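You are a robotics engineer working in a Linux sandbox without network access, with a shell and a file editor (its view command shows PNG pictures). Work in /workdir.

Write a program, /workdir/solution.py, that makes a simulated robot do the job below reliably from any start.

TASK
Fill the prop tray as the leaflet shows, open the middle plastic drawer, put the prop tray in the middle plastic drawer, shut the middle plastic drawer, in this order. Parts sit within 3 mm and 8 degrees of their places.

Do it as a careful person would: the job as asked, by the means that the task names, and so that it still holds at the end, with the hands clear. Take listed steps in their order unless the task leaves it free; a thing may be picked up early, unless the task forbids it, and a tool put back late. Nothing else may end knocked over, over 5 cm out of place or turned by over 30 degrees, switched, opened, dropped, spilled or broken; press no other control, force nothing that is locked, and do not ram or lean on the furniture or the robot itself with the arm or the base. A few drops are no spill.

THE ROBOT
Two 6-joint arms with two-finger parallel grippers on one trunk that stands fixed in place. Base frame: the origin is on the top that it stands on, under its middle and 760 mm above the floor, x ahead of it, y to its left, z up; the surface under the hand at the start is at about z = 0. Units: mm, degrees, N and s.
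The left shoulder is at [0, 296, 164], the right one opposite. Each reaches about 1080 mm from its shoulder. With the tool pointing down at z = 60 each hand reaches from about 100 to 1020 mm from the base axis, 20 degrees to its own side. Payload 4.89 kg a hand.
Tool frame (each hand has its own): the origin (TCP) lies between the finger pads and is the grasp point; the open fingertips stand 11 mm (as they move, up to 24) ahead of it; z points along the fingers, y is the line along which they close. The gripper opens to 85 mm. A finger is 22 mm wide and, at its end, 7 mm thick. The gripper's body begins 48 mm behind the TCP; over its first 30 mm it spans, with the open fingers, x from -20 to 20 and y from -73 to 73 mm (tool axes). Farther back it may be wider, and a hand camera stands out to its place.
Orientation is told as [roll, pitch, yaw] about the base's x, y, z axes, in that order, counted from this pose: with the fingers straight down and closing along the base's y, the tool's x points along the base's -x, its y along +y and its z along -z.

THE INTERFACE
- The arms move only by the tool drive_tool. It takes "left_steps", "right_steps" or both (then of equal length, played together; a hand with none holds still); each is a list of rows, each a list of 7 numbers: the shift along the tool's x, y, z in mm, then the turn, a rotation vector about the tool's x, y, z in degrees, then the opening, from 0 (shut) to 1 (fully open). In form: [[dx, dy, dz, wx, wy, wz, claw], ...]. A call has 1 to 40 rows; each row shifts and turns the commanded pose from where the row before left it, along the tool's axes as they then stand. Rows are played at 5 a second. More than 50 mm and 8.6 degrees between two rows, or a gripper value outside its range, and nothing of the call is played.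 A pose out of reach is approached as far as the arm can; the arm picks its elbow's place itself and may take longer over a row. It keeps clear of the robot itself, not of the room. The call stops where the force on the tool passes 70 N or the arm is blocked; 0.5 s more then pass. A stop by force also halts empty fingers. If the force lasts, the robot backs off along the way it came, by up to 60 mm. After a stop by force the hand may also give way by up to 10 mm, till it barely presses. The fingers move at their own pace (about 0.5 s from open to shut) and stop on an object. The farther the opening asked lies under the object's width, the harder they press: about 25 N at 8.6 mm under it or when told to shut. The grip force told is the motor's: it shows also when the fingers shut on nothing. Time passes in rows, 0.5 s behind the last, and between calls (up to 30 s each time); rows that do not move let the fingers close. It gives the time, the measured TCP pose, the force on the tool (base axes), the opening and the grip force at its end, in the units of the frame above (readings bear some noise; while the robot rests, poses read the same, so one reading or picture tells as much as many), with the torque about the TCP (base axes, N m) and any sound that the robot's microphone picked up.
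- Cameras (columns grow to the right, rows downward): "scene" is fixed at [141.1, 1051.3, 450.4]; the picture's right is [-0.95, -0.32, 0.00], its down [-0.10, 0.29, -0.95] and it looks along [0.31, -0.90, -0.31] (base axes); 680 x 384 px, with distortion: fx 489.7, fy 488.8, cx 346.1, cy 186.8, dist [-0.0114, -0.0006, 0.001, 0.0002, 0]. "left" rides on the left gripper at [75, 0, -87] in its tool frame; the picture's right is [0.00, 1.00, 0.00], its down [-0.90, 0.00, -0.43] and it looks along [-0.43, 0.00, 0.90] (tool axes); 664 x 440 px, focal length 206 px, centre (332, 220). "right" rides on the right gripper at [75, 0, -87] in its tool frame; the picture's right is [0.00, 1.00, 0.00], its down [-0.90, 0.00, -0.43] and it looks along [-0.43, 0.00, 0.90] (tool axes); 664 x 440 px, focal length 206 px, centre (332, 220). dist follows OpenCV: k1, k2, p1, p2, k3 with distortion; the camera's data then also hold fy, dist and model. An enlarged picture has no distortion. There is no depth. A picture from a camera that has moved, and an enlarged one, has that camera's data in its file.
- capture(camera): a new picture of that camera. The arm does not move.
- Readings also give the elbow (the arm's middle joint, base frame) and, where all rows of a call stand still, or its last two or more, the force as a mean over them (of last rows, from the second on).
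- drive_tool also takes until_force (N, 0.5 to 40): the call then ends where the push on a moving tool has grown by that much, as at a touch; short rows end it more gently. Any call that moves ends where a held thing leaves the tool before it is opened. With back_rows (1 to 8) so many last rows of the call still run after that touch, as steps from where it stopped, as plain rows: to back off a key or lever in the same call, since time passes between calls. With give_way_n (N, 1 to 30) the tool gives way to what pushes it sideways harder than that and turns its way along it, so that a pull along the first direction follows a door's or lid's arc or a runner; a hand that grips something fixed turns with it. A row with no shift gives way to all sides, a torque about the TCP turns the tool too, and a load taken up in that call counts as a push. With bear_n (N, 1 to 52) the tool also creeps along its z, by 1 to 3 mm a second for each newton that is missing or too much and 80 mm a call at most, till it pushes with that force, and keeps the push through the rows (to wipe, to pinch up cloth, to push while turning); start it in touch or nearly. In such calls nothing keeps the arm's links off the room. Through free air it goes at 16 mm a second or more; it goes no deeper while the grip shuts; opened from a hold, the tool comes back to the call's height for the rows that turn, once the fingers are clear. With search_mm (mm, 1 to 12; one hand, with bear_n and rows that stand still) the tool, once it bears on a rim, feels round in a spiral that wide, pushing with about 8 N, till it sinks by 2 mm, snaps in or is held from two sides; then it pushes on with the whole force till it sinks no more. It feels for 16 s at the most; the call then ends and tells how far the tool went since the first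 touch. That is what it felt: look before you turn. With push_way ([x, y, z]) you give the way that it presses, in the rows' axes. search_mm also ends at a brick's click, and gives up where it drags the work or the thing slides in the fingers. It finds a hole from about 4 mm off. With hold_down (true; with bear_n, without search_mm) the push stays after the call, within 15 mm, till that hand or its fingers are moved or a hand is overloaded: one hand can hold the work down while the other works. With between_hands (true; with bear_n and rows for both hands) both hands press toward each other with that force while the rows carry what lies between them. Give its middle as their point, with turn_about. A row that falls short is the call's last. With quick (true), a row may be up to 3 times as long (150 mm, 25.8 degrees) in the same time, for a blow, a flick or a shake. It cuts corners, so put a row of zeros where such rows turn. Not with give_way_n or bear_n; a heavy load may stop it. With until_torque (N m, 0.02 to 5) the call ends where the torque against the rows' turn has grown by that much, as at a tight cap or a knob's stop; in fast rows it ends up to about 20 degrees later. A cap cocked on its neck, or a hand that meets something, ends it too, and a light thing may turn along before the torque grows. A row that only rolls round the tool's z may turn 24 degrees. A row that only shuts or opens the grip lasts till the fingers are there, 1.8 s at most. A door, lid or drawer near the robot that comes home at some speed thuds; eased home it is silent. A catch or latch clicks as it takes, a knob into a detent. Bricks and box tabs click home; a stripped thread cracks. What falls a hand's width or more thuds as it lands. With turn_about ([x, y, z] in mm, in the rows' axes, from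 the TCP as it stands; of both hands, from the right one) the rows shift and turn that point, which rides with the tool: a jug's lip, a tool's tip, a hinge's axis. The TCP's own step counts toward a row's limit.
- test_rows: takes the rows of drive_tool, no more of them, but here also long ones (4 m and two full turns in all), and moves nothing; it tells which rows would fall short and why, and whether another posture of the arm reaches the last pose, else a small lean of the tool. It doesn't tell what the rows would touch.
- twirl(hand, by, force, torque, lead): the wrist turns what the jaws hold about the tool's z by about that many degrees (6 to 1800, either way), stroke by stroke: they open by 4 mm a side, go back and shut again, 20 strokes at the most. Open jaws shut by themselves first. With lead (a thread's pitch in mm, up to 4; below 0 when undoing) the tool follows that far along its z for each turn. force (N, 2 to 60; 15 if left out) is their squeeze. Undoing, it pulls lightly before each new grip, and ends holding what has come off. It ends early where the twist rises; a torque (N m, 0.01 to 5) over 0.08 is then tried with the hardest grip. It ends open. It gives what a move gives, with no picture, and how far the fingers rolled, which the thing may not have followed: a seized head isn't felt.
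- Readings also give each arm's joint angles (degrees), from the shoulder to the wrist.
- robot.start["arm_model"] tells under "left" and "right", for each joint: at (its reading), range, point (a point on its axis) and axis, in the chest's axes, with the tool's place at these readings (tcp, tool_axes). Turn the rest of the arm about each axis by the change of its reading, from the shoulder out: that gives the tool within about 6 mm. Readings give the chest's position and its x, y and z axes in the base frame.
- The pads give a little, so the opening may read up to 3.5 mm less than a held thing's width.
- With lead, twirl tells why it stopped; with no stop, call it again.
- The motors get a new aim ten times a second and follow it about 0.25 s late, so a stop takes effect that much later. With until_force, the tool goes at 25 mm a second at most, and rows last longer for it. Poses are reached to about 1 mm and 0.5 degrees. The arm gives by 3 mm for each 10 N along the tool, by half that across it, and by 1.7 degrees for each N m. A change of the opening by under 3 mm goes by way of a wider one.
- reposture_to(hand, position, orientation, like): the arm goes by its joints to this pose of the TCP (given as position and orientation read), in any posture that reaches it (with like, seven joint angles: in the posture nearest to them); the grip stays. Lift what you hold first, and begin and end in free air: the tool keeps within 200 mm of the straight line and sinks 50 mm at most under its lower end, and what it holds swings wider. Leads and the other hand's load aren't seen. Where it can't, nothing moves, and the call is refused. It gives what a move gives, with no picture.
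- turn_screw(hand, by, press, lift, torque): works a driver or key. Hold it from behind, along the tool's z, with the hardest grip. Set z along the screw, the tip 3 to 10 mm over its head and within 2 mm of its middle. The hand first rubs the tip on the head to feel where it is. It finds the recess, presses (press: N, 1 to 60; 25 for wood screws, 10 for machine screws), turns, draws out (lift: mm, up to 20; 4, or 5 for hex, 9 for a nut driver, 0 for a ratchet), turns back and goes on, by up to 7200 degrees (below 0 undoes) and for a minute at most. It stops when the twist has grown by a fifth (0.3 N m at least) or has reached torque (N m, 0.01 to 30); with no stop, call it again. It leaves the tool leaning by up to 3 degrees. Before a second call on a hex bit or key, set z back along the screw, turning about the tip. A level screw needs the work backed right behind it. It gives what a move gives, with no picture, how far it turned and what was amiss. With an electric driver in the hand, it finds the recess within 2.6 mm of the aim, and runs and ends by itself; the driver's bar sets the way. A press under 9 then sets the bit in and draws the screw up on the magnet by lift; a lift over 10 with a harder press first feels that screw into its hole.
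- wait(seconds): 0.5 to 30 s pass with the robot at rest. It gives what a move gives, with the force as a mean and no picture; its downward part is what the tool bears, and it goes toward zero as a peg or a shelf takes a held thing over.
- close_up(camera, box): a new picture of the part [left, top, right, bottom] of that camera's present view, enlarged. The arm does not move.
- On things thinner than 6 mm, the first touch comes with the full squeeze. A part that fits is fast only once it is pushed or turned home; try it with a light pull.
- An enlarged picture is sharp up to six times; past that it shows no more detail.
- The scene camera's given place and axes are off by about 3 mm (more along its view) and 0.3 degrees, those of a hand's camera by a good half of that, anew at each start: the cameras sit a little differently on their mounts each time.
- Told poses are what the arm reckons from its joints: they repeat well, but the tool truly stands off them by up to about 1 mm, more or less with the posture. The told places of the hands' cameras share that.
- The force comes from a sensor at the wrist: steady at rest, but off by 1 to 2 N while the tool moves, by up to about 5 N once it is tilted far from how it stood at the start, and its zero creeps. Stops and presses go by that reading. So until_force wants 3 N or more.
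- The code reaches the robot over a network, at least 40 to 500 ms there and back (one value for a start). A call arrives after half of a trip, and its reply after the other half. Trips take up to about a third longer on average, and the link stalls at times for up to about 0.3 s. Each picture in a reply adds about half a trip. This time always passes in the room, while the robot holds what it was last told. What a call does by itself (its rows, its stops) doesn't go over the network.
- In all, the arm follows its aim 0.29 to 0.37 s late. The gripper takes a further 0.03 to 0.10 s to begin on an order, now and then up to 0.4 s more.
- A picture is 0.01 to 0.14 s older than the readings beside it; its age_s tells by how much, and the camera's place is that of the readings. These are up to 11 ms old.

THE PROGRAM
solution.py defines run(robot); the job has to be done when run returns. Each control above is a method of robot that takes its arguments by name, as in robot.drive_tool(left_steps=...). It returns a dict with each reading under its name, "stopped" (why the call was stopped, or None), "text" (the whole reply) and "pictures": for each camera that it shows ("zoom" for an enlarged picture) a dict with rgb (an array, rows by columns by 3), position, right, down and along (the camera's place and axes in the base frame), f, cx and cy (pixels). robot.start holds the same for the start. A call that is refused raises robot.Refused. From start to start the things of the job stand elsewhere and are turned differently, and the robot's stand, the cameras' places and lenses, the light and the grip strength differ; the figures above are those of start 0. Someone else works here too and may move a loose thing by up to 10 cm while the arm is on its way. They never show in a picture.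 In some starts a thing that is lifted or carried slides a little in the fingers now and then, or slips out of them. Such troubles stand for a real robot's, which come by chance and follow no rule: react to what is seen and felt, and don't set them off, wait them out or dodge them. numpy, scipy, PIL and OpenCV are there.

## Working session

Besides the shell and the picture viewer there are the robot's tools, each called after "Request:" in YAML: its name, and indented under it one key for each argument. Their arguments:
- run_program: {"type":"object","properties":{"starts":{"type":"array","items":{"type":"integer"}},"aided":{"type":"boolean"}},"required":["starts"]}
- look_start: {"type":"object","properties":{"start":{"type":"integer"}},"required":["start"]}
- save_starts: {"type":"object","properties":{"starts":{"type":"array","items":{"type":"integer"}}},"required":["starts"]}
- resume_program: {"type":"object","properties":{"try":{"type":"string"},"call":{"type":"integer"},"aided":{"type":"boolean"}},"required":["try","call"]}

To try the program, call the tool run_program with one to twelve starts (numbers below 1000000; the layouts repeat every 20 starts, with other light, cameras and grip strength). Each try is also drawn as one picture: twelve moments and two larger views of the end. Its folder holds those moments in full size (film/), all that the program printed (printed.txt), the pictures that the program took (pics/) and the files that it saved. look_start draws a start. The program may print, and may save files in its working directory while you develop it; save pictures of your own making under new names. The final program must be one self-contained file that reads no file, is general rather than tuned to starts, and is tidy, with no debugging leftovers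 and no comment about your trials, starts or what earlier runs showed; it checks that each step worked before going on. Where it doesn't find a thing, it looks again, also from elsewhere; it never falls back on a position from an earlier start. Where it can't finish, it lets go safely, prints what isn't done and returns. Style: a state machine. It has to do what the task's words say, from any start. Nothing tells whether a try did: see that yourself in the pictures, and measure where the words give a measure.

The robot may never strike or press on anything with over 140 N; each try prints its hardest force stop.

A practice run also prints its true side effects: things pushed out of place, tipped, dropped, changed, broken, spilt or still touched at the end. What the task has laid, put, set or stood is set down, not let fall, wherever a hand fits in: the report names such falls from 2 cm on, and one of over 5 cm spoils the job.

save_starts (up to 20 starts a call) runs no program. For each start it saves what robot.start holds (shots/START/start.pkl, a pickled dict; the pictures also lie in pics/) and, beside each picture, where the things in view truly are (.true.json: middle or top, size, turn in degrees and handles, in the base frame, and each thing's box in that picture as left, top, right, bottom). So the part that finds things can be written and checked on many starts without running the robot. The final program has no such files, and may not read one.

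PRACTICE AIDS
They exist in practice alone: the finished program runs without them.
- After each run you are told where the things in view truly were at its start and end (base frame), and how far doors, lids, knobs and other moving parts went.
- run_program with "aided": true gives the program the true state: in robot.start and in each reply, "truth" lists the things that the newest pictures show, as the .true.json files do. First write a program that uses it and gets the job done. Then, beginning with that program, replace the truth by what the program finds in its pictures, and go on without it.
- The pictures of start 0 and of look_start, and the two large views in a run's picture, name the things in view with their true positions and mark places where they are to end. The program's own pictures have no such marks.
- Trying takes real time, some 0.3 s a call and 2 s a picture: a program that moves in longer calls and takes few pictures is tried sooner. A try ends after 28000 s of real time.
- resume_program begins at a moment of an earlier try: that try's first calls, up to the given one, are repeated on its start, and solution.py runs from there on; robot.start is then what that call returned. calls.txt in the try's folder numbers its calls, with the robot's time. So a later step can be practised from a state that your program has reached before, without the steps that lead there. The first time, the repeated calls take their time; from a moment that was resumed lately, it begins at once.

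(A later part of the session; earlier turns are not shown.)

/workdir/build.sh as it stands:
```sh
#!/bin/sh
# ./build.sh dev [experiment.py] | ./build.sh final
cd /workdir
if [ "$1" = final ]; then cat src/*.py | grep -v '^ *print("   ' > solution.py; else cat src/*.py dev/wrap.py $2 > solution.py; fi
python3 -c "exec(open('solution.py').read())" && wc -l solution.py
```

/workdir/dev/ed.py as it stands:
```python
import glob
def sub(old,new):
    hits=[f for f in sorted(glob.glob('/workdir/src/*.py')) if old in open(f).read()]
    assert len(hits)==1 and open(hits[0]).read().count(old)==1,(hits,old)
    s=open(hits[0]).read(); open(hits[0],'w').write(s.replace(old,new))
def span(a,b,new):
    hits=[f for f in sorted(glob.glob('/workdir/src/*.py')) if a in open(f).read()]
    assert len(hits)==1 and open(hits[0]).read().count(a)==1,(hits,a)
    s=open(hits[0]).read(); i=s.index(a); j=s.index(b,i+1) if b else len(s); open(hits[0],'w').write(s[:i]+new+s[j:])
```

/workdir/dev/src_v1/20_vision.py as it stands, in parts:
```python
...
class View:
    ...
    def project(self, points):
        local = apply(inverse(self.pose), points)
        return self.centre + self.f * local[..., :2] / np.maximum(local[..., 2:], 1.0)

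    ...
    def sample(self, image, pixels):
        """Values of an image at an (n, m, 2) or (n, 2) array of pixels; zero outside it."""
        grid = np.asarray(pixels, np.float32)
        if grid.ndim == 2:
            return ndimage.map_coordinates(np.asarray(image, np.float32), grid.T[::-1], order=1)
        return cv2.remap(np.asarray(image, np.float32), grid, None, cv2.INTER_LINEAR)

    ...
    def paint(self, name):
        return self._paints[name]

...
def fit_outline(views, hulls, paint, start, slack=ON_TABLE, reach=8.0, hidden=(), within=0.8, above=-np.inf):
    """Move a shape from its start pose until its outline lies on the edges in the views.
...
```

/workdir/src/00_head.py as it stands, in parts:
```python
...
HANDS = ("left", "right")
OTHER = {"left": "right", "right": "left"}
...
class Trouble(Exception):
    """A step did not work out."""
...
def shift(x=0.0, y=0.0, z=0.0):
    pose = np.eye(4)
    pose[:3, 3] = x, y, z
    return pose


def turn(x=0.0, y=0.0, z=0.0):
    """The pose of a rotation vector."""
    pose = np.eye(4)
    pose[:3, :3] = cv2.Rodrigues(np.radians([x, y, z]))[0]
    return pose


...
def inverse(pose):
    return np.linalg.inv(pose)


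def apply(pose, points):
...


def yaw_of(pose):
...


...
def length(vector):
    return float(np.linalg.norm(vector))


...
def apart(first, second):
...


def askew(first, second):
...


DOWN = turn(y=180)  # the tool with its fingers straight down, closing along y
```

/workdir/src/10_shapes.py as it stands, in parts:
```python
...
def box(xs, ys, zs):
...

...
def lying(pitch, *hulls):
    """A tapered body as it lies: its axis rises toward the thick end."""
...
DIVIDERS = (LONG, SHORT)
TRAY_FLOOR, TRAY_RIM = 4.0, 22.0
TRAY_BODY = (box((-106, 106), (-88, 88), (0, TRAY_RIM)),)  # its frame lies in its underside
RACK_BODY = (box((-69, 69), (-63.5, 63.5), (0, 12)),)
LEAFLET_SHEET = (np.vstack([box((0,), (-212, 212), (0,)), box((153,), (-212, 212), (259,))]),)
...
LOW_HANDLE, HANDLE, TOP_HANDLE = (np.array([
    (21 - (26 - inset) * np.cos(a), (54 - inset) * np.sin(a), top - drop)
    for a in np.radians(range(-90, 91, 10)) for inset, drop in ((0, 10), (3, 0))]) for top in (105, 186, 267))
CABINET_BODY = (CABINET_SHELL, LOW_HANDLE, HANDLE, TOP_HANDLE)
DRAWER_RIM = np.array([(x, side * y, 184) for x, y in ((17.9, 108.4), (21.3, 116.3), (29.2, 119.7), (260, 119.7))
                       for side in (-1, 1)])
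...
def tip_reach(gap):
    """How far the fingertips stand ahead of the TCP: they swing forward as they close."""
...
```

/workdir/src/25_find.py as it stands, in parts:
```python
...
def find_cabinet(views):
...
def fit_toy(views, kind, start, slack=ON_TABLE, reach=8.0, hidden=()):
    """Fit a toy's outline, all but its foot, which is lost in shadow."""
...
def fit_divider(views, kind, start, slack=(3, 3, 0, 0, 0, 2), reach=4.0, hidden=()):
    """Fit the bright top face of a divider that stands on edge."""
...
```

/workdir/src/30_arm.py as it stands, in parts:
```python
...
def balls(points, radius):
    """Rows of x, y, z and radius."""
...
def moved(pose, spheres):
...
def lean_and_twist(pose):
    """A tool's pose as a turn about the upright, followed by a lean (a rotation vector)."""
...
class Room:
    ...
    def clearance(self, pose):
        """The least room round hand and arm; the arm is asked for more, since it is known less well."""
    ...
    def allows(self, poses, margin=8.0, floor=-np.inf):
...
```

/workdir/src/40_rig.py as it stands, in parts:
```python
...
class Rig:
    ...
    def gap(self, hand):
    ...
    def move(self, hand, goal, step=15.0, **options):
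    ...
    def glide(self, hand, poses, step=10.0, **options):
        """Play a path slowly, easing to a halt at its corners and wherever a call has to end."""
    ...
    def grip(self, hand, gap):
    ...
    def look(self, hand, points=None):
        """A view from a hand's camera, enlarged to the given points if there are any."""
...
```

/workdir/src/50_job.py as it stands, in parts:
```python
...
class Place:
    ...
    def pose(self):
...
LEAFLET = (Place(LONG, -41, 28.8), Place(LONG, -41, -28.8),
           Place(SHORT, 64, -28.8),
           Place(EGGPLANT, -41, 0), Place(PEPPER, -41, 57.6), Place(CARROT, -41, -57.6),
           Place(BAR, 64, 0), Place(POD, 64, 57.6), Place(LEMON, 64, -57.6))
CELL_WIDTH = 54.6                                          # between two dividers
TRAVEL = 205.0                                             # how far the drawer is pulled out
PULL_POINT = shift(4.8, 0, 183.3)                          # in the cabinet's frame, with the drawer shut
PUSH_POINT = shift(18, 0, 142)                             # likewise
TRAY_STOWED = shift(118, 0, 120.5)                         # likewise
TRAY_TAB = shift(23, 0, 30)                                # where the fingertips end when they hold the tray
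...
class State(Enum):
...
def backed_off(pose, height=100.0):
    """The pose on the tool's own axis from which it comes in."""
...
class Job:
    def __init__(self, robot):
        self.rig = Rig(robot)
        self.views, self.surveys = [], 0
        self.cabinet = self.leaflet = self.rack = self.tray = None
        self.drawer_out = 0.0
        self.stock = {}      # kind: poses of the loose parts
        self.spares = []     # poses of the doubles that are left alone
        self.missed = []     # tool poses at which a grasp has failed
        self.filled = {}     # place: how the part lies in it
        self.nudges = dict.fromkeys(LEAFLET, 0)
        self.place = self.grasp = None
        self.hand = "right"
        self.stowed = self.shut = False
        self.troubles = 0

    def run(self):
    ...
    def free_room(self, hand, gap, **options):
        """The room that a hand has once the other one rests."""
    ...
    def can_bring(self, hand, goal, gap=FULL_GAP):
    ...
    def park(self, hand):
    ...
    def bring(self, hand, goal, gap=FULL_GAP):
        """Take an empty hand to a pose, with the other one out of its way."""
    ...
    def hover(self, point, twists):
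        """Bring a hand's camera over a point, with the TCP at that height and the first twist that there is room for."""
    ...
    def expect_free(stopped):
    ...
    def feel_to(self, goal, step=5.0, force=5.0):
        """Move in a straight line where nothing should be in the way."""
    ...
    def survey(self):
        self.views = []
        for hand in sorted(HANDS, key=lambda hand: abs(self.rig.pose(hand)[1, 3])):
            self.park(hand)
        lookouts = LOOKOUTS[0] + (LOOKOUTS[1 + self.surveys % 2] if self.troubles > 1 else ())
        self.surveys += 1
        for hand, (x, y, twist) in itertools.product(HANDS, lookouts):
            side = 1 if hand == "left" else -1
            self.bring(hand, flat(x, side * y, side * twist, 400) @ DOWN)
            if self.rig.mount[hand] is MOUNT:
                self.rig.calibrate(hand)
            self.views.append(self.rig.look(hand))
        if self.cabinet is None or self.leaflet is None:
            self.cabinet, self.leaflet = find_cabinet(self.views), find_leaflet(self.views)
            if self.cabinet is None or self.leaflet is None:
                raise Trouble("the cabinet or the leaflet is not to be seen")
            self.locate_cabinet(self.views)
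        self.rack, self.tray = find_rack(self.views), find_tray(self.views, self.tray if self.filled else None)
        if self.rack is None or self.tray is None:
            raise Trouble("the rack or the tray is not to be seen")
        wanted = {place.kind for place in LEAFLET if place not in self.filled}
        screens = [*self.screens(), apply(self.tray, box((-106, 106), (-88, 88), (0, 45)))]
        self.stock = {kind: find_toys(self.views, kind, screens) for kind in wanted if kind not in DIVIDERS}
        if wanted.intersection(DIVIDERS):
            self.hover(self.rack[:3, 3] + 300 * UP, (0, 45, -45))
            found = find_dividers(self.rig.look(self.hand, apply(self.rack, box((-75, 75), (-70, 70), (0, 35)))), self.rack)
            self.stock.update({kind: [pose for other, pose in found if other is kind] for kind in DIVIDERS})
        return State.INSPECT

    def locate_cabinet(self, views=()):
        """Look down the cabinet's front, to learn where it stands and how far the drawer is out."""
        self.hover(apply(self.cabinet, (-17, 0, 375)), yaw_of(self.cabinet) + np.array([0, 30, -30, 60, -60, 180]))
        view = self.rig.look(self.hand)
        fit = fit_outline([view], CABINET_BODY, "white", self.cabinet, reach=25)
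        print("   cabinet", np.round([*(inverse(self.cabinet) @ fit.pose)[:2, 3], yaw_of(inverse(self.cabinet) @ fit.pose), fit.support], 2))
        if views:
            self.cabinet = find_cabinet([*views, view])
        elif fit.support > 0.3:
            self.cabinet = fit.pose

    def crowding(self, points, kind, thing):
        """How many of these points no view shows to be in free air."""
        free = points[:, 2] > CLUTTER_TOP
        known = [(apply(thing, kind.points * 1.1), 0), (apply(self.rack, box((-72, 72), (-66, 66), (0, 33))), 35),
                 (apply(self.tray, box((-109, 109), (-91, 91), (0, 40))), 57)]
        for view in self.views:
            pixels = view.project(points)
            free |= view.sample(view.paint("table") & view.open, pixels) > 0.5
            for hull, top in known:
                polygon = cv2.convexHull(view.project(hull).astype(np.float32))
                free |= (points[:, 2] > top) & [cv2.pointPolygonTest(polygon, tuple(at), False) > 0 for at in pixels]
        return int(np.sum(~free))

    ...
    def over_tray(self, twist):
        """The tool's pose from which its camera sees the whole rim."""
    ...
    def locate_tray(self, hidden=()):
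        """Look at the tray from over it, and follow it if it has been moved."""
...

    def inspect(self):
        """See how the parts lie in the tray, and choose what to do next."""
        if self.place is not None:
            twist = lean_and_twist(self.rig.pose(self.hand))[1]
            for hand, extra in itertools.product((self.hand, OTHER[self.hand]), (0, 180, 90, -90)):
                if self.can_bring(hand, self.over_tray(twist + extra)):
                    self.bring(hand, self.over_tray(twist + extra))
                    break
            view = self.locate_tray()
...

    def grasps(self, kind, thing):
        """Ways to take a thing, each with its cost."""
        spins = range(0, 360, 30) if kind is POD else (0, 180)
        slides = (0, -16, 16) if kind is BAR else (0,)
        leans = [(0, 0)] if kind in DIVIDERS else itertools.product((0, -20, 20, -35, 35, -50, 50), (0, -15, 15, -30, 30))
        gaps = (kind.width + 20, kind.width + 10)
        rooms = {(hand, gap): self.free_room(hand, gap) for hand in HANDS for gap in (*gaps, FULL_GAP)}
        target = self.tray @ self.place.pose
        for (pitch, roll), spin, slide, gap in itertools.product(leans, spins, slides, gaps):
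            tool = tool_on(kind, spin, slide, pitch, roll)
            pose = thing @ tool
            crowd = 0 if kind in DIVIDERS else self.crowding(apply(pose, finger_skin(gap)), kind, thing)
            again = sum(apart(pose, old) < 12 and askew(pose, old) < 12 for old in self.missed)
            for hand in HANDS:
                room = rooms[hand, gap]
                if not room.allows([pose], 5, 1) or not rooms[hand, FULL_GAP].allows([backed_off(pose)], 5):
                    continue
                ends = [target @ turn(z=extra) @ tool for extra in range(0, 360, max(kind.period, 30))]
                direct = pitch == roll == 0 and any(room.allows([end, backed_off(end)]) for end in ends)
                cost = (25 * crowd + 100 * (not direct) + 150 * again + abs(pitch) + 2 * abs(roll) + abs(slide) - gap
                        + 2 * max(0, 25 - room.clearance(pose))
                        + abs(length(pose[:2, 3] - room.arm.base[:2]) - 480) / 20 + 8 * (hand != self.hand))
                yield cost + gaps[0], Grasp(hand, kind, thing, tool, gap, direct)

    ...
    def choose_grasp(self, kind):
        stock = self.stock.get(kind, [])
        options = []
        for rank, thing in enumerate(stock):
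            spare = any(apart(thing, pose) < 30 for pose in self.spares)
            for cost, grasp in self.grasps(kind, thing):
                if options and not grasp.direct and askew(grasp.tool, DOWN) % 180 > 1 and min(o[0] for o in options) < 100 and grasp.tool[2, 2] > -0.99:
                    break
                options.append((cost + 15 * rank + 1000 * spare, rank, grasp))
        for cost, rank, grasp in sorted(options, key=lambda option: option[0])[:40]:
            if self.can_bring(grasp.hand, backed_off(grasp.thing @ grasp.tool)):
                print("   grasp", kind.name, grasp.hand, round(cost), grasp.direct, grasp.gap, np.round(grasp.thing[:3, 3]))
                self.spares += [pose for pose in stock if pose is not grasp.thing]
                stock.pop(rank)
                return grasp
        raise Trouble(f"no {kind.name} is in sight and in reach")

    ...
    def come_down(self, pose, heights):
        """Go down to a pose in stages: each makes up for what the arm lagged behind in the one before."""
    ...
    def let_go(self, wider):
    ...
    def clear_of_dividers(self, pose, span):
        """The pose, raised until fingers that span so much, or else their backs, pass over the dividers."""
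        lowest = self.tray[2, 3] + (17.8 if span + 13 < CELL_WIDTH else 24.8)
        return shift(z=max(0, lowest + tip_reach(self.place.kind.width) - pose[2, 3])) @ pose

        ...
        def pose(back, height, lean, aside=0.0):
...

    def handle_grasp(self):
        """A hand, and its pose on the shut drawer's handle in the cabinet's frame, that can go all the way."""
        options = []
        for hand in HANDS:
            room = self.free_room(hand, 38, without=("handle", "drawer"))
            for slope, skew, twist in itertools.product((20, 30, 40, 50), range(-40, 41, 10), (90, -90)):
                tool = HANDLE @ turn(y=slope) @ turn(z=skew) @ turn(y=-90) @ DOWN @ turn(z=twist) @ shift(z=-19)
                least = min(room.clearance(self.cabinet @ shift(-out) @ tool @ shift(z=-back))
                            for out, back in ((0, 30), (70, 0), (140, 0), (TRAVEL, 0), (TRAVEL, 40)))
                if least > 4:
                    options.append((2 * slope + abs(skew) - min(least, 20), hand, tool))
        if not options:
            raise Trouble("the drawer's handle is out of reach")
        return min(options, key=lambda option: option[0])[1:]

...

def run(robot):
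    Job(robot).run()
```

```bash
cd /workdir
cat > /tmp/e.py <<'EOF'
exec(open('/workdir/dev/ed.py').read())
span('PULL_POINT = shift','TRAY_STOWED','''PULL_POINT = shift(-2, 0, 185.7)                           # in the cabinet's frame, with the drawer shut
PUSH_POINT = shift(18, 0, 135)                             # likewise
''')
sub('''RACK_BODY =''','''TAB_BODY = box((19, 27), (-26, 26), (TRAY_RIM, 56))        # the tray is carried by it
RACK_BODY =''')
span('    def locate_cabinet(self','    def crowding','''    def look_down_front(self):
        self.hover(apply(self.cabinet, (HANDLE[:, 0].min(), 0, 375)),
                   yaw_of(self.cabinet) + np.array([0, 30, -30, 60, -60, 180]))
        return self.rig.look(self.hand)

    def locate_cabinet(self):
        hidden = [apply(self.cabinet, box((-self.drawer_out, 20), (-122, 122), (184,)))] if self.drawer_out > 15 else []
        fit = fit_outline([self.look_down_front()], CABINET_BODY, "white", self.cabinet, reach=25, hidden=hidden)
        print("   cabinet", np.round([*(inverse(self.cabinet) @ fit.pose)[:2, 3], yaw_of(inverse(self.cabinet) @ fit.pose), fit.support], 2))
        if fit.support < 0.45:
            raise Trouble("the cabinet is not made out")
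        self.cabinet = fit.pose

''')
sub('''            self.locate_cabinet(self.views)
''','''            self.cabinet = find_cabinet([*self.views, self.look_down_front()])
''')
span('    def inspect(self):','    def grasps(self','''    def go_over_tray(self):
        twist = yaw_of(self.cabinet) if self.stowed else lean_and_twist(self.rig.pose(self.hand))[1]
        for hand, extra in itertools.product((self.hand, OTHER[self.hand]), (0, 180, 90, -90)):
            if self.can_bring(hand, self.over_tray(twist + extra)):
                return self.bring(hand, self.over_tray(twist + extra))
        raise Trouble("no camera can be brought over the tray")

    def inspect(self):
        """See how the parts lie in the tray, and choose what to do next."""
        if self.place is not None:
            self.go_over_tray()
            view = self.locate_tray()
            count = len(self.filled)
            for place in {*self.filled, self.place}:
                self.filled.pop(place, None)
                target = self.tray @ place.pose
                if place.kind in DIVIDERS:
                    fit = fit_divider([view], place.kind, target, slack=(0.5, 3, 0, 0, 0, 2))
                else:
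                    fit = fit_toy([view], place.kind, target, reach=12, hidden=[apply(self.tray, TAB_BODY)])
                miss = inverse(target) @ fit.pose
                print("   sits", place.kind.name, np.round([*miss[:2, 3], yaw_of(miss), fit.support], 2))
                if fit.support > 0.45 or (place.kind in DIVIDERS and place is not self.place):
                    self.filled[place] = miss
            if len(self.filled) > count:
                self.troubles = 0
        for self.place in LEAFLET:
            if self.place not in self.filled:
                return State.PICK
            miss, nudges = self.filled[self.place], self.nudges[self.place]
            allowed = 2.6 if self.drawer_out or nudges > 2 else 1.8
            if self.place.kind not in DIVIDERS and nudges < 6 and (length(miss[:2, 3]) > allowed or abs(yaw_of(miss)) > 5):
                return State.ADJUST
        return State.SHUT if self.stowed else State.STOW if self.drawer_out > TRAVEL - 10 else State.OPEN

''')
sub('(17.8 if span + 13 < CELL_WIDTH else 24.8)','(19.4 if span + 15 < CELL_WIDTH else 24.8)')
span('    def handle_grasp(self):','def run(robot):','''    def drawer_tool(self, point, reach, gap, short=0.0):
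        """A hand that can go with this point of the drawer all the way, and its pose with the drawer shut."""
        options = []
        for hand in HANDS:
            room = self.free_room(hand, gap, without=("handle", "drawer"))
            for slope, skew, twist in itertools.product((20, 30, 40, 50), range(-40, 41, 10), (90, -90)):
                tool = point @ turn(y=slope) @ turn(z=skew) @ turn(y=-90) @ DOWN @ turn(z=twist) @ shift(z=-reach)
                least = min(room.clearance(self.cabinet @ shift(-out) @ tool @ shift(z=-back))
                            for out, back in ((short, 0), (0, 40), (70, 0), (140, 0), (TRAVEL, 0), (TRAVEL, 40)))
                if least > 4:
                    options.append((2 * slope + abs(skew) - min(least, 20), hand, tool))
        if not options:
            raise Trouble("the drawer is out of reach")
        return min(options, key=lambda option: option[0])[1:]

    def open_drawer(self):
        rig = self.rig
        self.locate_cabinet()
        hand, tool = self.drawer_tool(PULL_POINT, 17, 38)
        start = self.cabinet @ shift(-self.drawer_out) @ tool
        self.bring(hand, start @ shift(z=-40), 38)
        self.feel_to(start)
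        rig.grip(hand, 0)
        stopped = "the fingers did not close on the drawer's handle alone"
        if 3 < rig.gap(hand) < 15:
            stopped = rig.glide(hand, [self.cabinet @ shift(-TRAVEL, 0, -0.5) @ tool], 5, until_force=15)
            self.drawer_out = max(0, -(inverse(self.cabinet) @ rig.pose(hand) @ inverse(tool))[0, 3])
        rig.grip(hand, 38)
        self.expect_free(rig.move(hand, rig.pose(hand) @ shift(z=-40)) or stopped)
        return State.STOW

    def locate_drawer(self):
        """Look into the open drawer.  Returns where it stands."""
        drawer = self.cabinet @ shift(-self.drawer_out)
        self.hover(apply(drawer, (35, 0, 330)), yaw_of(drawer) + np.array([0, 30, -30]))
        fit = fit_outline([self.rig.look(self.hand)], (DRAWER_RIM, HANDLE), "pale", drawer, reach=20,
                          hidden=[apply(self.cabinet, box((-25, 330), (-135, 135), (0, 287)))])
        print("   drawer", np.round([*(inverse(drawer) @ fit.pose)[:2, 3], yaw_of(inverse(drawer) @ fit.pose), fit.support], 2))
        self.drawer_out = -(inverse(self.cabinet) @ fit.pose)[0, 3] if fit.support > 0.5 else self.handle_out()
        if self.drawer_out < TRAVEL - 10 or fit.support <= 0.5:
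            raise Trouble("the drawer is not open")
        return fit.pose

    def handle_out(self):
        """How far the middle handle stands out from the others, seen from straight over them."""
        self.locate_cabinet()
        view = self.rig.look(self.hand, apply(self.cabinet, box((-self.drawer_out - 50, 20), (-60, 60), (176,))))
        outs = np.arange(-10, self.drawer_out + 40, 0.25)
        lines = apply(self.cabinet, box(HANDLE[:, 0].min() - outs, (-4, 0, 4), (176,))).reshape(len(outs), 3, 3)
        plastic = np.median(view.sample(view.paint("pale"), view.project(lines)), axis=1) > 0.5
        print("   handle out", outs[plastic.argmin()])
        return max(0.0, outs[plastic.argmin()])

    def stow(self):
        """Carry the tray into the drawer, if possible with the toys that roll at the front, within reach."""
        rig, drawer = self.rig, self.locate_drawer()
        body = balls(box(np.linspace(-92, 92, 7), np.linspace(-74, 74, 6), (15, 40)), 15)
        for spin, hand in itertools.product((90, -90), (self.hand, OTHER[self.hand])):
            tool = TRAY_TAB @ turn(z=spin) @ DOWN @ shift(z=-tip_reach(6))
            end = drawer @ TRAY_STOWED @ turn(z=-spin)
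            above = shift(*-28 * drawer[:2, 0], 85) @ end
            room = self.free_room(hand, 6, load=moved(inverse(tool), body))
            route = room.route(shift(z=20) @ self.tray @ tool, above @ tool)
            if route and self.free_room(hand, 22, without=("drawer",)).allows([self.tray @ tool, end @ tool], 3):
                break
        else:
            raise Trouble("no hand can take the tray to the drawer")
        self.bring(hand, self.over_tray(lean_and_twist(self.tray @ tool)[1]))
        planned = self.tray
        self.locate_tray()
        if apart(planned, self.tray) > 4 or askew(planned, self.tray) > 2:
            return State.INSPECT
        rig.opening[hand] = 20
        self.expect_free(rig.move(hand, shift(z=40) @ self.tray @ tool, 12))
        self.come_down(self.tray @ tool, (15, 0))
        rig.grip(hand, 0)
        if not 3 < rig.gap(hand) < 10:
            raise Trouble("the fingers did not close on the tray's tab")
        tool = inverse(self.tray) @ rig.pose(hand)
        route = [shift(z=20) @ rig.pose(hand), *route]
        self.expect_free(rig.glide(hand, route, 5))
        stopped = rig.glide(hand, [shift(z=72) @ end @ tool, shift(z=8) @ end @ tool], 5, until_force=5)
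        if stopped and rig.gap(hand) > 3:
            rig.glide(hand, [shift(z=72) @ end @ tool, *route[::-1]], 5)
            end = self.tray
        rig.move(hand, shift(z=-6) @ end @ tool, 1, until_force=4)
        print("   stowed", spin, (inverse(end @ tool) @ rig.pose(hand))[:3, 3])
        self.tray, self.stowed = end, end is not self.tray
        self.let_go(12)
        self.expect_free(stopped)
        return State.INSPECT

    def shut_drawer(self):
        """Push the drawer home with shut fingers, so slowly that nothing in it rolls."""
        rig = self.rig
        hand, tool = self.drawer_tool(PUSH_POINT, tip_reach(0), 0, short=15)
        self.shutting = True
        self.bring(hand, self.cabinet @ shift(-self.drawer_out) @ tool @ shift(z=-40), 0)
        for out, step, force in ((max(self.drawer_out - 8, 14), 2, 8), (14, 4, 8), (-8, 1, 3)):
            stopped = rig.glide(hand, [self.cabinet @ shift(-out) @ tool], step, until_force=force)
            if stopped:
                break
        self.drawer_out = max(0, -(inverse(self.cabinet) @ rig.pose(hand) @ inverse(tool))[0, 3])
        print("   pushed", (inverse(self.cabinet) @ rig.pose(hand) @ inverse(tool))[:3, 3])
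        self.expect_free(rig.move(hand, rig.pose(hand) @ shift(z=-50)))
        self.drawer_out = self.handle_out()
        if self.drawer_out > 2.5:
            raise Trouble("the drawer is not shut")
        self.shut = True
        return State.WITHDRAW

    # ---- when things go wrong, and the end

    def recover(self):
        rig, hand = self.rig, self.hand
        rig.look(hand)
        if self.grasp is not None and rig.gap(hand) > 1.5:
            self.expect_free(rig.move(hand, backed_off(rig.pose(hand), 110), 6))
            return State.SET_ASIDE
        self.grasp = None
        rig.grip(hand, rig.gap(hand) + 4)
        rig.move(hand, backed_off(rig.pose(hand) @ shift(z=-40)))
        rig.look(hand)
        return State.SHUT if self.shutting else State.INSPECT if self.stowed else State.SURVEY

    def withdraw(self):
        for hand in (self.hand, OTHER[self.hand]):
            self.park(hand)
        return State.END


''')
sub('self.stowed = self.shut = False','self.stowed = self.shutting = self.shut = False')
sub('''                if options and not grasp.direct and askew(grasp.tool, DOWN) % 180 > 1 and min(o[0] for o in options) < 100 and grasp.tool[2, 2] > -0.99:
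''','''                if grasp.tool[2, 2] > -0.99 and any(option[0] < 100 for option in options):
''')
EOF
python3 /tmp/e.py && ./build.sh dev
```

```text
1525 solution.py
```

Request:
run_program:
  starts: [20,21,22,24,28,29]
  aided: true

```text
start 20: the program ran to its end; ended at 688 s after 342 calls; force stops 0; side effects: none; picture: runs/015_start20/film.png
truly, at the start (base frame, mm): prop tray middle [292.0, 22.0, 28.0], turned 170.0 degrees; long divider middle [484.0, 82.0, 22.0], turned -101.0 degrees; long divider middle [528.0, 73.0, 22.0], turned -101.0 degrees; short divider middle [573.0, 64.0, 22.0], turned -101.0 degrees; toy carrot middle [343.0, -284.0, 20.0], turned -3.0 degrees; toy eggplant middle [344.0, -191.0, 16.0], turned 114.0 degrees; toy pepper middle [609.0, -140.0, 22.0], turned -140.0 degrees; toy lemon middle [269.0, -372.0, 25.0], turned -7.0 degrees; flat wooden bar middle [591.0, -305.0, 8.0], turned -85.0 degrees; coffee pod middle [404.0, -492.0, 22.0], turned 163.0 degrees; toy carrot middle [283.0, 416.0, 20.0], turned -27.0 degrees; toy eggplant middle [247.0, 270.0, 16.0], turned 145.0 degrees; toy lemon middle [358.0, 247.0, 25.0], turned 162.0 degrees; coffee pod middle [423.0, 375.0, 22.0], turned -47.0 degrees; middle plastic drawer middle [730.0, -578.0, 136.0], slid to 0.0 (shut 0.0, open 210.0); middle plastic drawer inside top [709.0, -535.0, 122.0], turned -154.0 degrees
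truly, at the end (base frame, mm): prop tray middle [617.0, -348.0, 150.0], turned -154.0 degrees; long divider middle [642.0, -305.0, 136.0], turned 26.0 degrees; long divider middle [666.0, -357.0, 136.0], turned -154.0 degrees; short divider middle [547.0, -351.0, 136.0], turned 26.0 degrees; toy carrot middle [630.0, -281.0, 146.0], turned -154.0 degrees; toy eggplant middle [653.0, -331.0, 142.0], turned -153.0 degrees; toy pepper middle [679.0, -383.0, 149.0], turned -154.0 degrees; toy lemon middle [269.0, -372.0, 25.0], turned -7.0 degrees; flat wooden bar middle [559.0, -377.0, 134.0], turned 25.0 degrees; coffee pod middle [404.0, -492.0, 22.0], turned 163.0 degrees; toy carrot middle [283.0, 416.0, 20.0], turned -27.0 degrees; toy eggplant middle [247.0, 270.0, 16.0], turned 145.0 degrees; toy lemon middle [534.0, -325.0, 152.0], turned -154.0 degrees; coffee pod middle [585.0, -429.0, 149.0], turned 165.0 degrees; middle plastic drawer middle [639.0, -394.0, 136.0], slid to 203.7 (shut 0.0, open 210.0); middle plastic drawer inside top [619.0, -351.0, 122.0], turned -154.0 degrees
truly, parts that move: middle plastic drawer slides from 0 (shut) to 210 (open) mm: 0 at the start, 0 to 203.7 on the way, 203.7 at the end; top plastic drawer slides from 0 (shut) to 210 (open) mm: 0 at the start, 0 to 0.2 on the way, 0.2 at the end
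ADJUST: carrot [-1.8  1.5  1.8]
ADJUST: eggplant [1.1 1.8 1.5]
INSPECT: the tray is not where it was
ADJUST: coffee pod [-2.8  0.7  0. ]
ADJUST: lemon [-2.2 -0.   2.2]
INSPECT: the tray is not where it was
INSPECT: the tray is not where it was
INSPECT: the tray is not where it was
INSPECT: the tray is not where it was

start 21: the program ran to its end; ended at 741 s after 333 calls; force stops 0; side effects: none; picture: runs/015_start21/film.png
truly, at the start (base frame, mm): prop tray middle [268.0, -95.0, 28.0], turned -82.0 degrees; long divider middle [429.0, -43.0, 22.0], turned -89.0 degrees; long divider middle [474.0, -43.0, 22.0], turned -89.0 degrees; short divider middle [519.0, -42.0, 22.0], turned -89.0 degrees; toy carrot middle [269.0, -419.0, 20.0], turned -13.0 degrees; toy eggplant middle [317.0, -262.0, 16.0], turned 171.0 degrees; toy pepper middle [569.0, -396.0, 22.0], turned -123.0 degrees; toy lemon middle [253.0, -513.0, 25.0], turned 116.0 degrees; flat wooden bar middle [545.0, -282.0, 8.0], turned -92.0 degrees; coffee pod middle [473.0, -625.0, 22.0], turned 22.0 degrees; toy carrot middle [400.0, 117.0, 20.0], turned -159.0 degrees; toy eggplant middle [397.0, 241.0, 16.0], turned -52.0 degrees; toy lemon middle [293.0, 241.0, 25.0], turned 95.0 degrees; coffee pod middle [283.0, 83.0, 22.0], turned -30.0 degrees; middle plastic drawer middle [732.0, -601.0, 136.0], slid to 0.0 (shut 0.0, open 210.0); middle plastic drawer inside top [694.0, -573.0, 122.0], turned -126.0 degrees
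truly, at the end (base frame, mm): prop tray middle [268.0, -98.0, 28.0], turned -82.0 degrees; long divider middle [234.0, -61.0, 14.0], turned -82.0 degrees; long divider middle [290.0, -53.0, 14.0], turned -82.0 degrees; short divider middle [249.0, -165.0, 14.0], turned -82.0 degrees; toy carrot middle [269.0, -419.0, 20.0], turned -13.0 degrees; toy eggplant middle [317.0, -262.0, 16.0], turned 171.0 degrees; toy pepper middle [319.0, -49.0, 26.0], turned -82.0 degrees; toy lemon middle [253.0, -513.0, 25.0], turned 116.0 degrees; flat wooden bar middle [279.0, -161.0, 12.0], turned -81.0 degrees; coffee pod middle [473.0, -625.0, 22.0], turned 22.0 degrees; toy carrot middle [206.0, -66.0, 24.0], turned -83.0 degrees; toy eggplant middle [262.0, -57.0, 20.0], turned -83.0 degrees; toy lemon middle [221.0, -169.0, 29.0], turned 98.0 degrees; coffee pod middle [334.0, -153.0, 26.0], turned 3.0 degrees; middle plastic drawer middle [732.0, -601.0, 136.0], slid to 0.0 (shut 0.0, open 210.0); middle plastic drawer inside top [694.0, -573.0, 122.0], turned -126.0 degrees
truly, parts that move: middle plastic drawer slides from 0 (shut) to 210 (open) mm: 0 at the start, 0 to 0 on the way, 0 at the end
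ADJUST: carrot [-2.4 -1.5 -0.4]
ADJUST: wooden bar [-0.3  2.   0.4]
ADJUST: wooden bar [-0.3  2.   0.4]
ADJUST: wooden bar [-0.3  2.   0.5]
OPEN: the drawer is out of reach
OPEN: the drawer is out of reach
OPEN: the drawer is out of reach
OPEN: the drawer is out of reach

start 22: the program ran to its end; ended at 549 s after 305 calls; force stops 0; side effects: none; picture: runs/015_start22/film.png
truly, at the start (base frame, mm): prop tray middle [187.0, 19.0, 28.0], turned -80.0 degrees; long divider middle [368.0, 54.0, 22.0], turned -75.0 degrees; long divider middle [412.0, 65.0, 22.0], turned -75.0 degrees; short divider middle [455.0, 77.0, 22.0], turned -75.0 degrees; toy carrot middle [256.0, -271.0, 20.0], turned -48.0 degrees; toy eggplant middle [210.0, -177.0, 16.0], turned -4.0 degrees; toy pepper middle [532.0, -287.0, 22.0], turned -82.0 degrees; toy lemon middle [346.0, -481.0, 25.0], turned -105.0 degrees; flat wooden bar middle [563.0, 71.0, 8.0], turned -108.0 degrees; coffee pod middle [252.0, -418.0, 22.0], turned 70.0 degrees; toy carrot middle [294.0, 235.0, 20.0], turned -105.0 degrees; toy eggplant middle [160.0, 238.0, 16.0], turned -45.0 degrees; toy lemon middle [240.0, 417.0, 25.0], turned 20.0 degrees; coffee pod middle [405.0, 297.0, 22.0], turned -125.0 degrees; middle plastic drawer middle [674.0, -430.0, 136.0], slid to 0.0 (shut 0.0, open 210.0); middle plastic drawer inside top [639.0, -398.0, 122.0], turned -131.0 degrees
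truly, at the end (base frame, mm): prop tray middle [189.0, 17.0, 28.0], turned -80.0 degrees; long divider middle [384.0, 212.0, 10.0], turned -76.0 degrees; long divider middle [209.0, 63.0, 14.0], turned -80.0 degrees; short divider middle [455.0, 77.0, 22.0], turned -75.0 degrees; toy carrot middle [256.0, -271.0, 20.0], turned -48.0 degrees; toy eggplant middle [210.0, -177.0, 16.0], turned -4.0 degrees; toy pepper middle [532.0, -287.0, 22.0], turned -82.0 degrees; toy lemon middle [346.0, -481.0, 25.0], turned -105.0 degrees; flat wooden bar middle [563.0, 71.0, 8.0], turned -108.0 degrees; coffee pod middle [252.0, -418.0, 22.0], turned 70.0 degrees; toy carrot middle [294.0, 235.0, 20.0], turned -105.0 degrees; toy eggplant middle [160.0, 238.0, 16.0], turned -45.0 degrees; toy lemon middle [240.0, 417.0, 25.0], turned 20.0 degrees; coffee pod middle [405.0, 297.0, 22.0], turned -125.0 degrees; middle plastic drawer middle [674.0, -430.0, 136.0], slid to 0.0 (shut 0.0, open 210.0); middle plastic drawer inside top [639.0, -398.0, 122.0], turned -131.0 degrees
truly, parts that move: middle plastic drawer slides from 0 (shut) to 210 (open) mm: 0 at the start, 0 to 0 on the way, 0 at the end
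SET_ASIDE: stopped in row 1 (right hand): the held thing left the tool; the commanded pose is now the measured one
PICK: no long divider is in sight and in reach
PICK: no long divider is in sight and in reach
PICK: no long divider is in sight and in reach

start 24: the program ran to its end; ended at 616 s after 319 calls; force stops 0; side effects: none; picture: runs/015_start24/film.png
truly, at the start (base frame, mm): prop tray middle [251.0, -42.0, 28.0], turned 49.0 degrees; long divider middle [490.0, 76.0, 22.0], turned -89.0 degrees; long divider middle [535.0, 77.0, 22.0], turned -89.0 degrees; short divider middle [580.0, 77.0, 22.0], turned -89.0 degrees; toy carrot middle [342.0, -403.0, 20.0], turned 13.0 degrees; toy eggplant middle [354.0, -282.0, 16.0], turned -104.0 degrees; toy pepper middle [681.0, -215.0, 22.0], turned -8.0 degrees; toy lemon middle [464.0, -501.0, 25.0], turned 91.0 degrees; flat wooden bar middle [709.0, -39.0, 8.0], turned 177.0 degrees; coffee pod middle [520.0, -402.0, 22.0], turned 60.0 degrees; toy carrot middle [265.0, 459.0, 20.0], turned -73.0 degrees; toy eggplant middle [402.0, 378.0, 16.0], turned 54.0 degrees; toy lemon middle [390.0, 194.0, 25.0], turned -87.0 degrees; coffee pod middle [533.0, 248.0, 22.0], turned -126.0 degrees; middle plastic drawer middle [804.0, -499.0, 136.0], slid to 0.0 (shut 0.0, open 210.0); middle plastic drawer inside top [765.0, -472.0, 122.0], turned -124.0 degrees
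truly, at the end (base frame, mm): prop tray middle [593.0, -355.0, 150.0], turned -124.0 degrees; long divider middle [592.0, -306.0, 136.0], turned 56.0 degrees; long divider middle [639.0, -337.0, 136.0], turned 56.0 degrees; short divider middle [534.0, -391.0, 136.0], turned 56.0 degrees; toy carrot middle [568.0, -288.0, 146.0], turned -124.0 degrees; toy eggplant middle [616.0, -321.0, 142.0], turned -124.0 degrees; toy pepper middle [663.0, -353.0, 149.0], turned -125.0 degrees; toy lemon middle [464.0, -501.0, 25.0], turned 91.0 degrees; flat wooden bar middle [555.0, -407.0, 134.0], turned -124.0 degrees; coffee pod middle [520.0, -402.0, 22.0], turned 60.0 degrees; toy carrot middle [265.0, 459.0, 20.0], turned -73.0 degrees; toy eggplant middle [402.0, 378.0, 16.0], turned 54.0 degrees; toy lemon middle [509.0, -375.0, 152.0], turned 55.0 degrees; coffee pod middle [605.0, -440.0, 149.0], turned -50.0 degrees; middle plastic drawer middle [635.0, -383.0, 136.0], slid to 204.6 (shut 0.0, open 210.0); middle plastic drawer inside top [595.0, -356.0, 122.0], turned -124.0 degrees
truly, parts that move: middle plastic drawer slides from 0 (shut) to 210 (open) mm: 0 at the start, 0 to 204.6 on the way, 204.6 at the end
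ADJUST: carrot [-2.8 -1.6 -0.2]
ADJUST: eggplant [-1.5 -3.5 -0.6]
ADJUST: carrot [-0.3 -7.1 -4.6]
ADJUST: lemon [ 0.1 -2.   0.4]
INSPECT: no way for the right hand
INSPECT: the tray is not where it was
INSPECT: the tray is not where it was
INSPECT: the tray is not where it was

start 28: the program ran to its end; ended at 792 s after 369 calls; force stops 0; side effects: none; picture: runs/015_start28/film.png
truly, at the start (base frame, mm): prop tray middle [300.0, 5.0, 28.0], turned -114.0 degrees; long divider middle [473.0, 50.0, 22.0], turned -91.0 degrees; long divider middle [518.0, 49.0, 22.0], turned -91.0 degrees; short divider middle [563.0, 48.0, 22.0], turned -91.0 degrees; toy carrot middle [381.0, -275.0, 20.0], turned -20.0 degrees; toy eggplant middle [259.0, -252.0, 16.0], turned 91.0 degrees; toy pepper middle [631.0, -277.0, 22.0], turned -107.0 degrees; toy lemon middle [249.0, -355.0, 25.0], turned 139.0 degrees; flat wooden bar middle [587.0, -166.0, 8.0], turned -14.0 degrees; coffee pod middle [458.0, -413.0, 22.0], turned 67.0 degrees; toy carrot middle [420.0, 297.0, 20.0], turned 179.0 degrees; toy eggplant middle [390.0, 201.0, 16.0], turned -162.0 degrees; toy lemon middle [445.0, 411.0, 25.0], turned 14.0 degrees; coffee pod middle [317.0, 340.0, 22.0], turned -112.0 degrees; middle plastic drawer middle [747.0, -453.0, 136.0], slid to 0.0 (shut 0.0, open 210.0); middle plastic drawer inside top [724.0, -411.0, 122.0], turned -151.0 degrees
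truly, at the end (base frame, mm): prop tray middle [624.0, -227.0, 150.0], turned -150.0 degrees; long divider middle [645.0, -183.0, 136.0], turned -150.0 degrees; long divider middle [673.0, -231.0, 136.0], turned -150.0 degrees; short divider middle [554.0, -234.0, 136.0], turned -150.0 degrees; toy carrot middle [381.0, -275.0, 20.0], turned -20.0 degrees; toy eggplant middle [658.0, -206.0, 141.0], turned -151.0 degrees; toy pepper middle [688.0, -258.0, 149.0], turned -150.0 degrees; toy lemon middle [249.0, -355.0, 25.0], turned 139.0 degrees; flat wooden bar middle [568.0, -259.0, 134.0], turned 30.0 degrees; coffee pod middle [458.0, -413.0, 22.0], turned 67.0 degrees; toy carrot middle [631.0, -157.0, 146.0], turned -148.0 degrees; toy eggplant middle [390.0, 201.0, 16.0], turned -162.0 degrees; toy lemon middle [542.0, -211.0, 152.0], turned 30.0 degrees; coffee pod middle [596.0, -309.0, 149.0], turned 114.0 degrees; middle plastic drawer middle [647.0, -273.0, 136.0], slid to 203.7 (shut 0.0, open 210.0); middle plastic drawer inside top [624.0, -231.0, 122.0], turned -151.0 degrees
truly, parts that move: middle plastic drawer slides from 0 (shut) to 210 (open) mm: 0 at the start, 0 to 203.7 on the way, 203.7 at the end
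ADJUST: eggplant [-0.7 -2.1 -1.2]
ADJUST: carrot [-1.6 -1.3 -0.3]
ADJUST: eggplant [-0.8 -6.  -4.7]
ADJUST: eggplant [-0.8 -3.2 -2.8]
ADJUST: carrot [-0.  -6.9 -6.4]
ADJUST: carrot [-1.7 -1.3 -4.9]
ADJUST: lemon [-0.3  2.   0.1]
INSPECT: the tray is not where it was
INSPECT: the tray is not where it was
INSPECT: the tray is not where it was
INSPECT: the tray is not where it was

start 29: the program ran to its end; ended at 662 s after 348 calls; force stops 0; side effects: none; picture: runs/015_start29/film.png
truly, at the start (base frame, mm): prop tray middle [288.0, -20.0, 28.0], turned -20.0 degrees; long divider middle [460.0, 32.0, 22.0], turned -92.0 degrees; long divider middle [505.0, 31.0, 22.0], turned -92.0 degrees; short divider middle [550.0, 30.0, 22.0], turned -92.0 degrees; toy carrot middle [368.0, -301.0, 20.0], turned -104.0 degrees; toy pepper middle [539.0, -465.0, 22.0], turned 90.0 degrees; toy lemon middle [405.0, -497.0, 25.0], turned -129.0 degrees; flat wooden bar middle [628.0, -182.0, 8.0], turned 42.0 degrees; coffee pod middle [678.0, -267.0, 22.0], turned 176.0 degrees; toy carrot middle [525.0, 209.0, 20.0], turned 15.0 degrees; toy eggplant middle [268.0, 212.0, 16.0], turned 86.0 degrees; toy lemon middle [489.0, 342.0, 25.0], turned -142.0 degrees; coffee pod middle [352.0, 146.0, 22.0], turned -105.0 degrees; middle plastic drawer middle [803.0, -537.0, 136.0], slid to 0.0 (shut 0.0, open 210.0); middle plastic drawer inside top [771.0, -501.0, 122.0], turned -139.0 degrees; top plastic drawer middle [803.0, -537.0, 216.0], slid to 0.0 (shut 0.0, open 210.0)
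truly, at the end (base frame, mm): prop tray middle [635.0, -343.0, 150.0], turned -139.0 degrees; long divider middle [648.0, -295.0, 136.0], turned -139.0 degrees; long divider middle [685.0, -337.0, 136.0], turned -139.0 degrees; short divider middle [569.0, -363.0, 136.0], turned -139.0 degrees; toy carrot middle [368.0, -301.0, 20.0], turned -104.0 degrees; toy eggplant middle [256.0, -417.0, 16.0], turned -71.0 degrees; toy pepper middle [704.0, -359.0, 149.0], turned -139.0 degrees; toy lemon middle [405.0, -497.0, 25.0], turned -129.0 degrees; flat wooden bar middle [587.0, -385.0, 134.0], turned 41.0 degrees; coffee pod middle [678.0, -267.0, 22.0], turned 176.0 degrees; toy carrot middle [628.0, -272.0, 146.0], turned -139.0 degrees; toy eggplant middle [666.0, -315.0, 142.0], turned -140.0 degrees; toy lemon middle [549.0, -341.0, 152.0], turned 45.0 degrees; coffee pod middle [625.0, -428.0, 149.0], turned 122.0 degrees; middle plastic drawer middle [668.0, -382.0, 136.0], slid to 204.5 (shut 0.0, open 210.0); middle plastic drawer inside top [637.0, -346.0, 122.0], turned -139.0 degrees
truly, parts that move: middle plastic drawer slides from 0 (shut) to 210 (open) mm: 0 at the start, 0 to 204.5 on the way, 204.5 at the end; top plastic drawer slides from 0 (shut) to 210 (open) mm: 0 at the start, 0 to 0.3 on the way, 0.2 at the end
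ADJUST: eggplant [-1.5 -1.3  1.1]
ADJUST: eggplant [-0.2 -2.8 -0.4]
ADJUST: carrot [-3.2  0.6  0.3]
ADJUST: eggplant [-0.3  2.   0. ]
ADJUST: carrot [0.2 1.9 1.7]
ADJUST: lemon [1.4 1.3 4.2]
ADJUST: pepper [-2.7  0.9 -0.3]
ADJUST: no way for the right hand
ADJUST: pepper [-2.7  0.8 -0.5]
ADJUST: no way for the right hand
ADJUST: pepper [-2.8  0.8 -0.6]
ADJUST: no way for the right hand
ADJUST: pepper [-2.7  0.8 -0.5]
ADJUST: no way for the right hand
```

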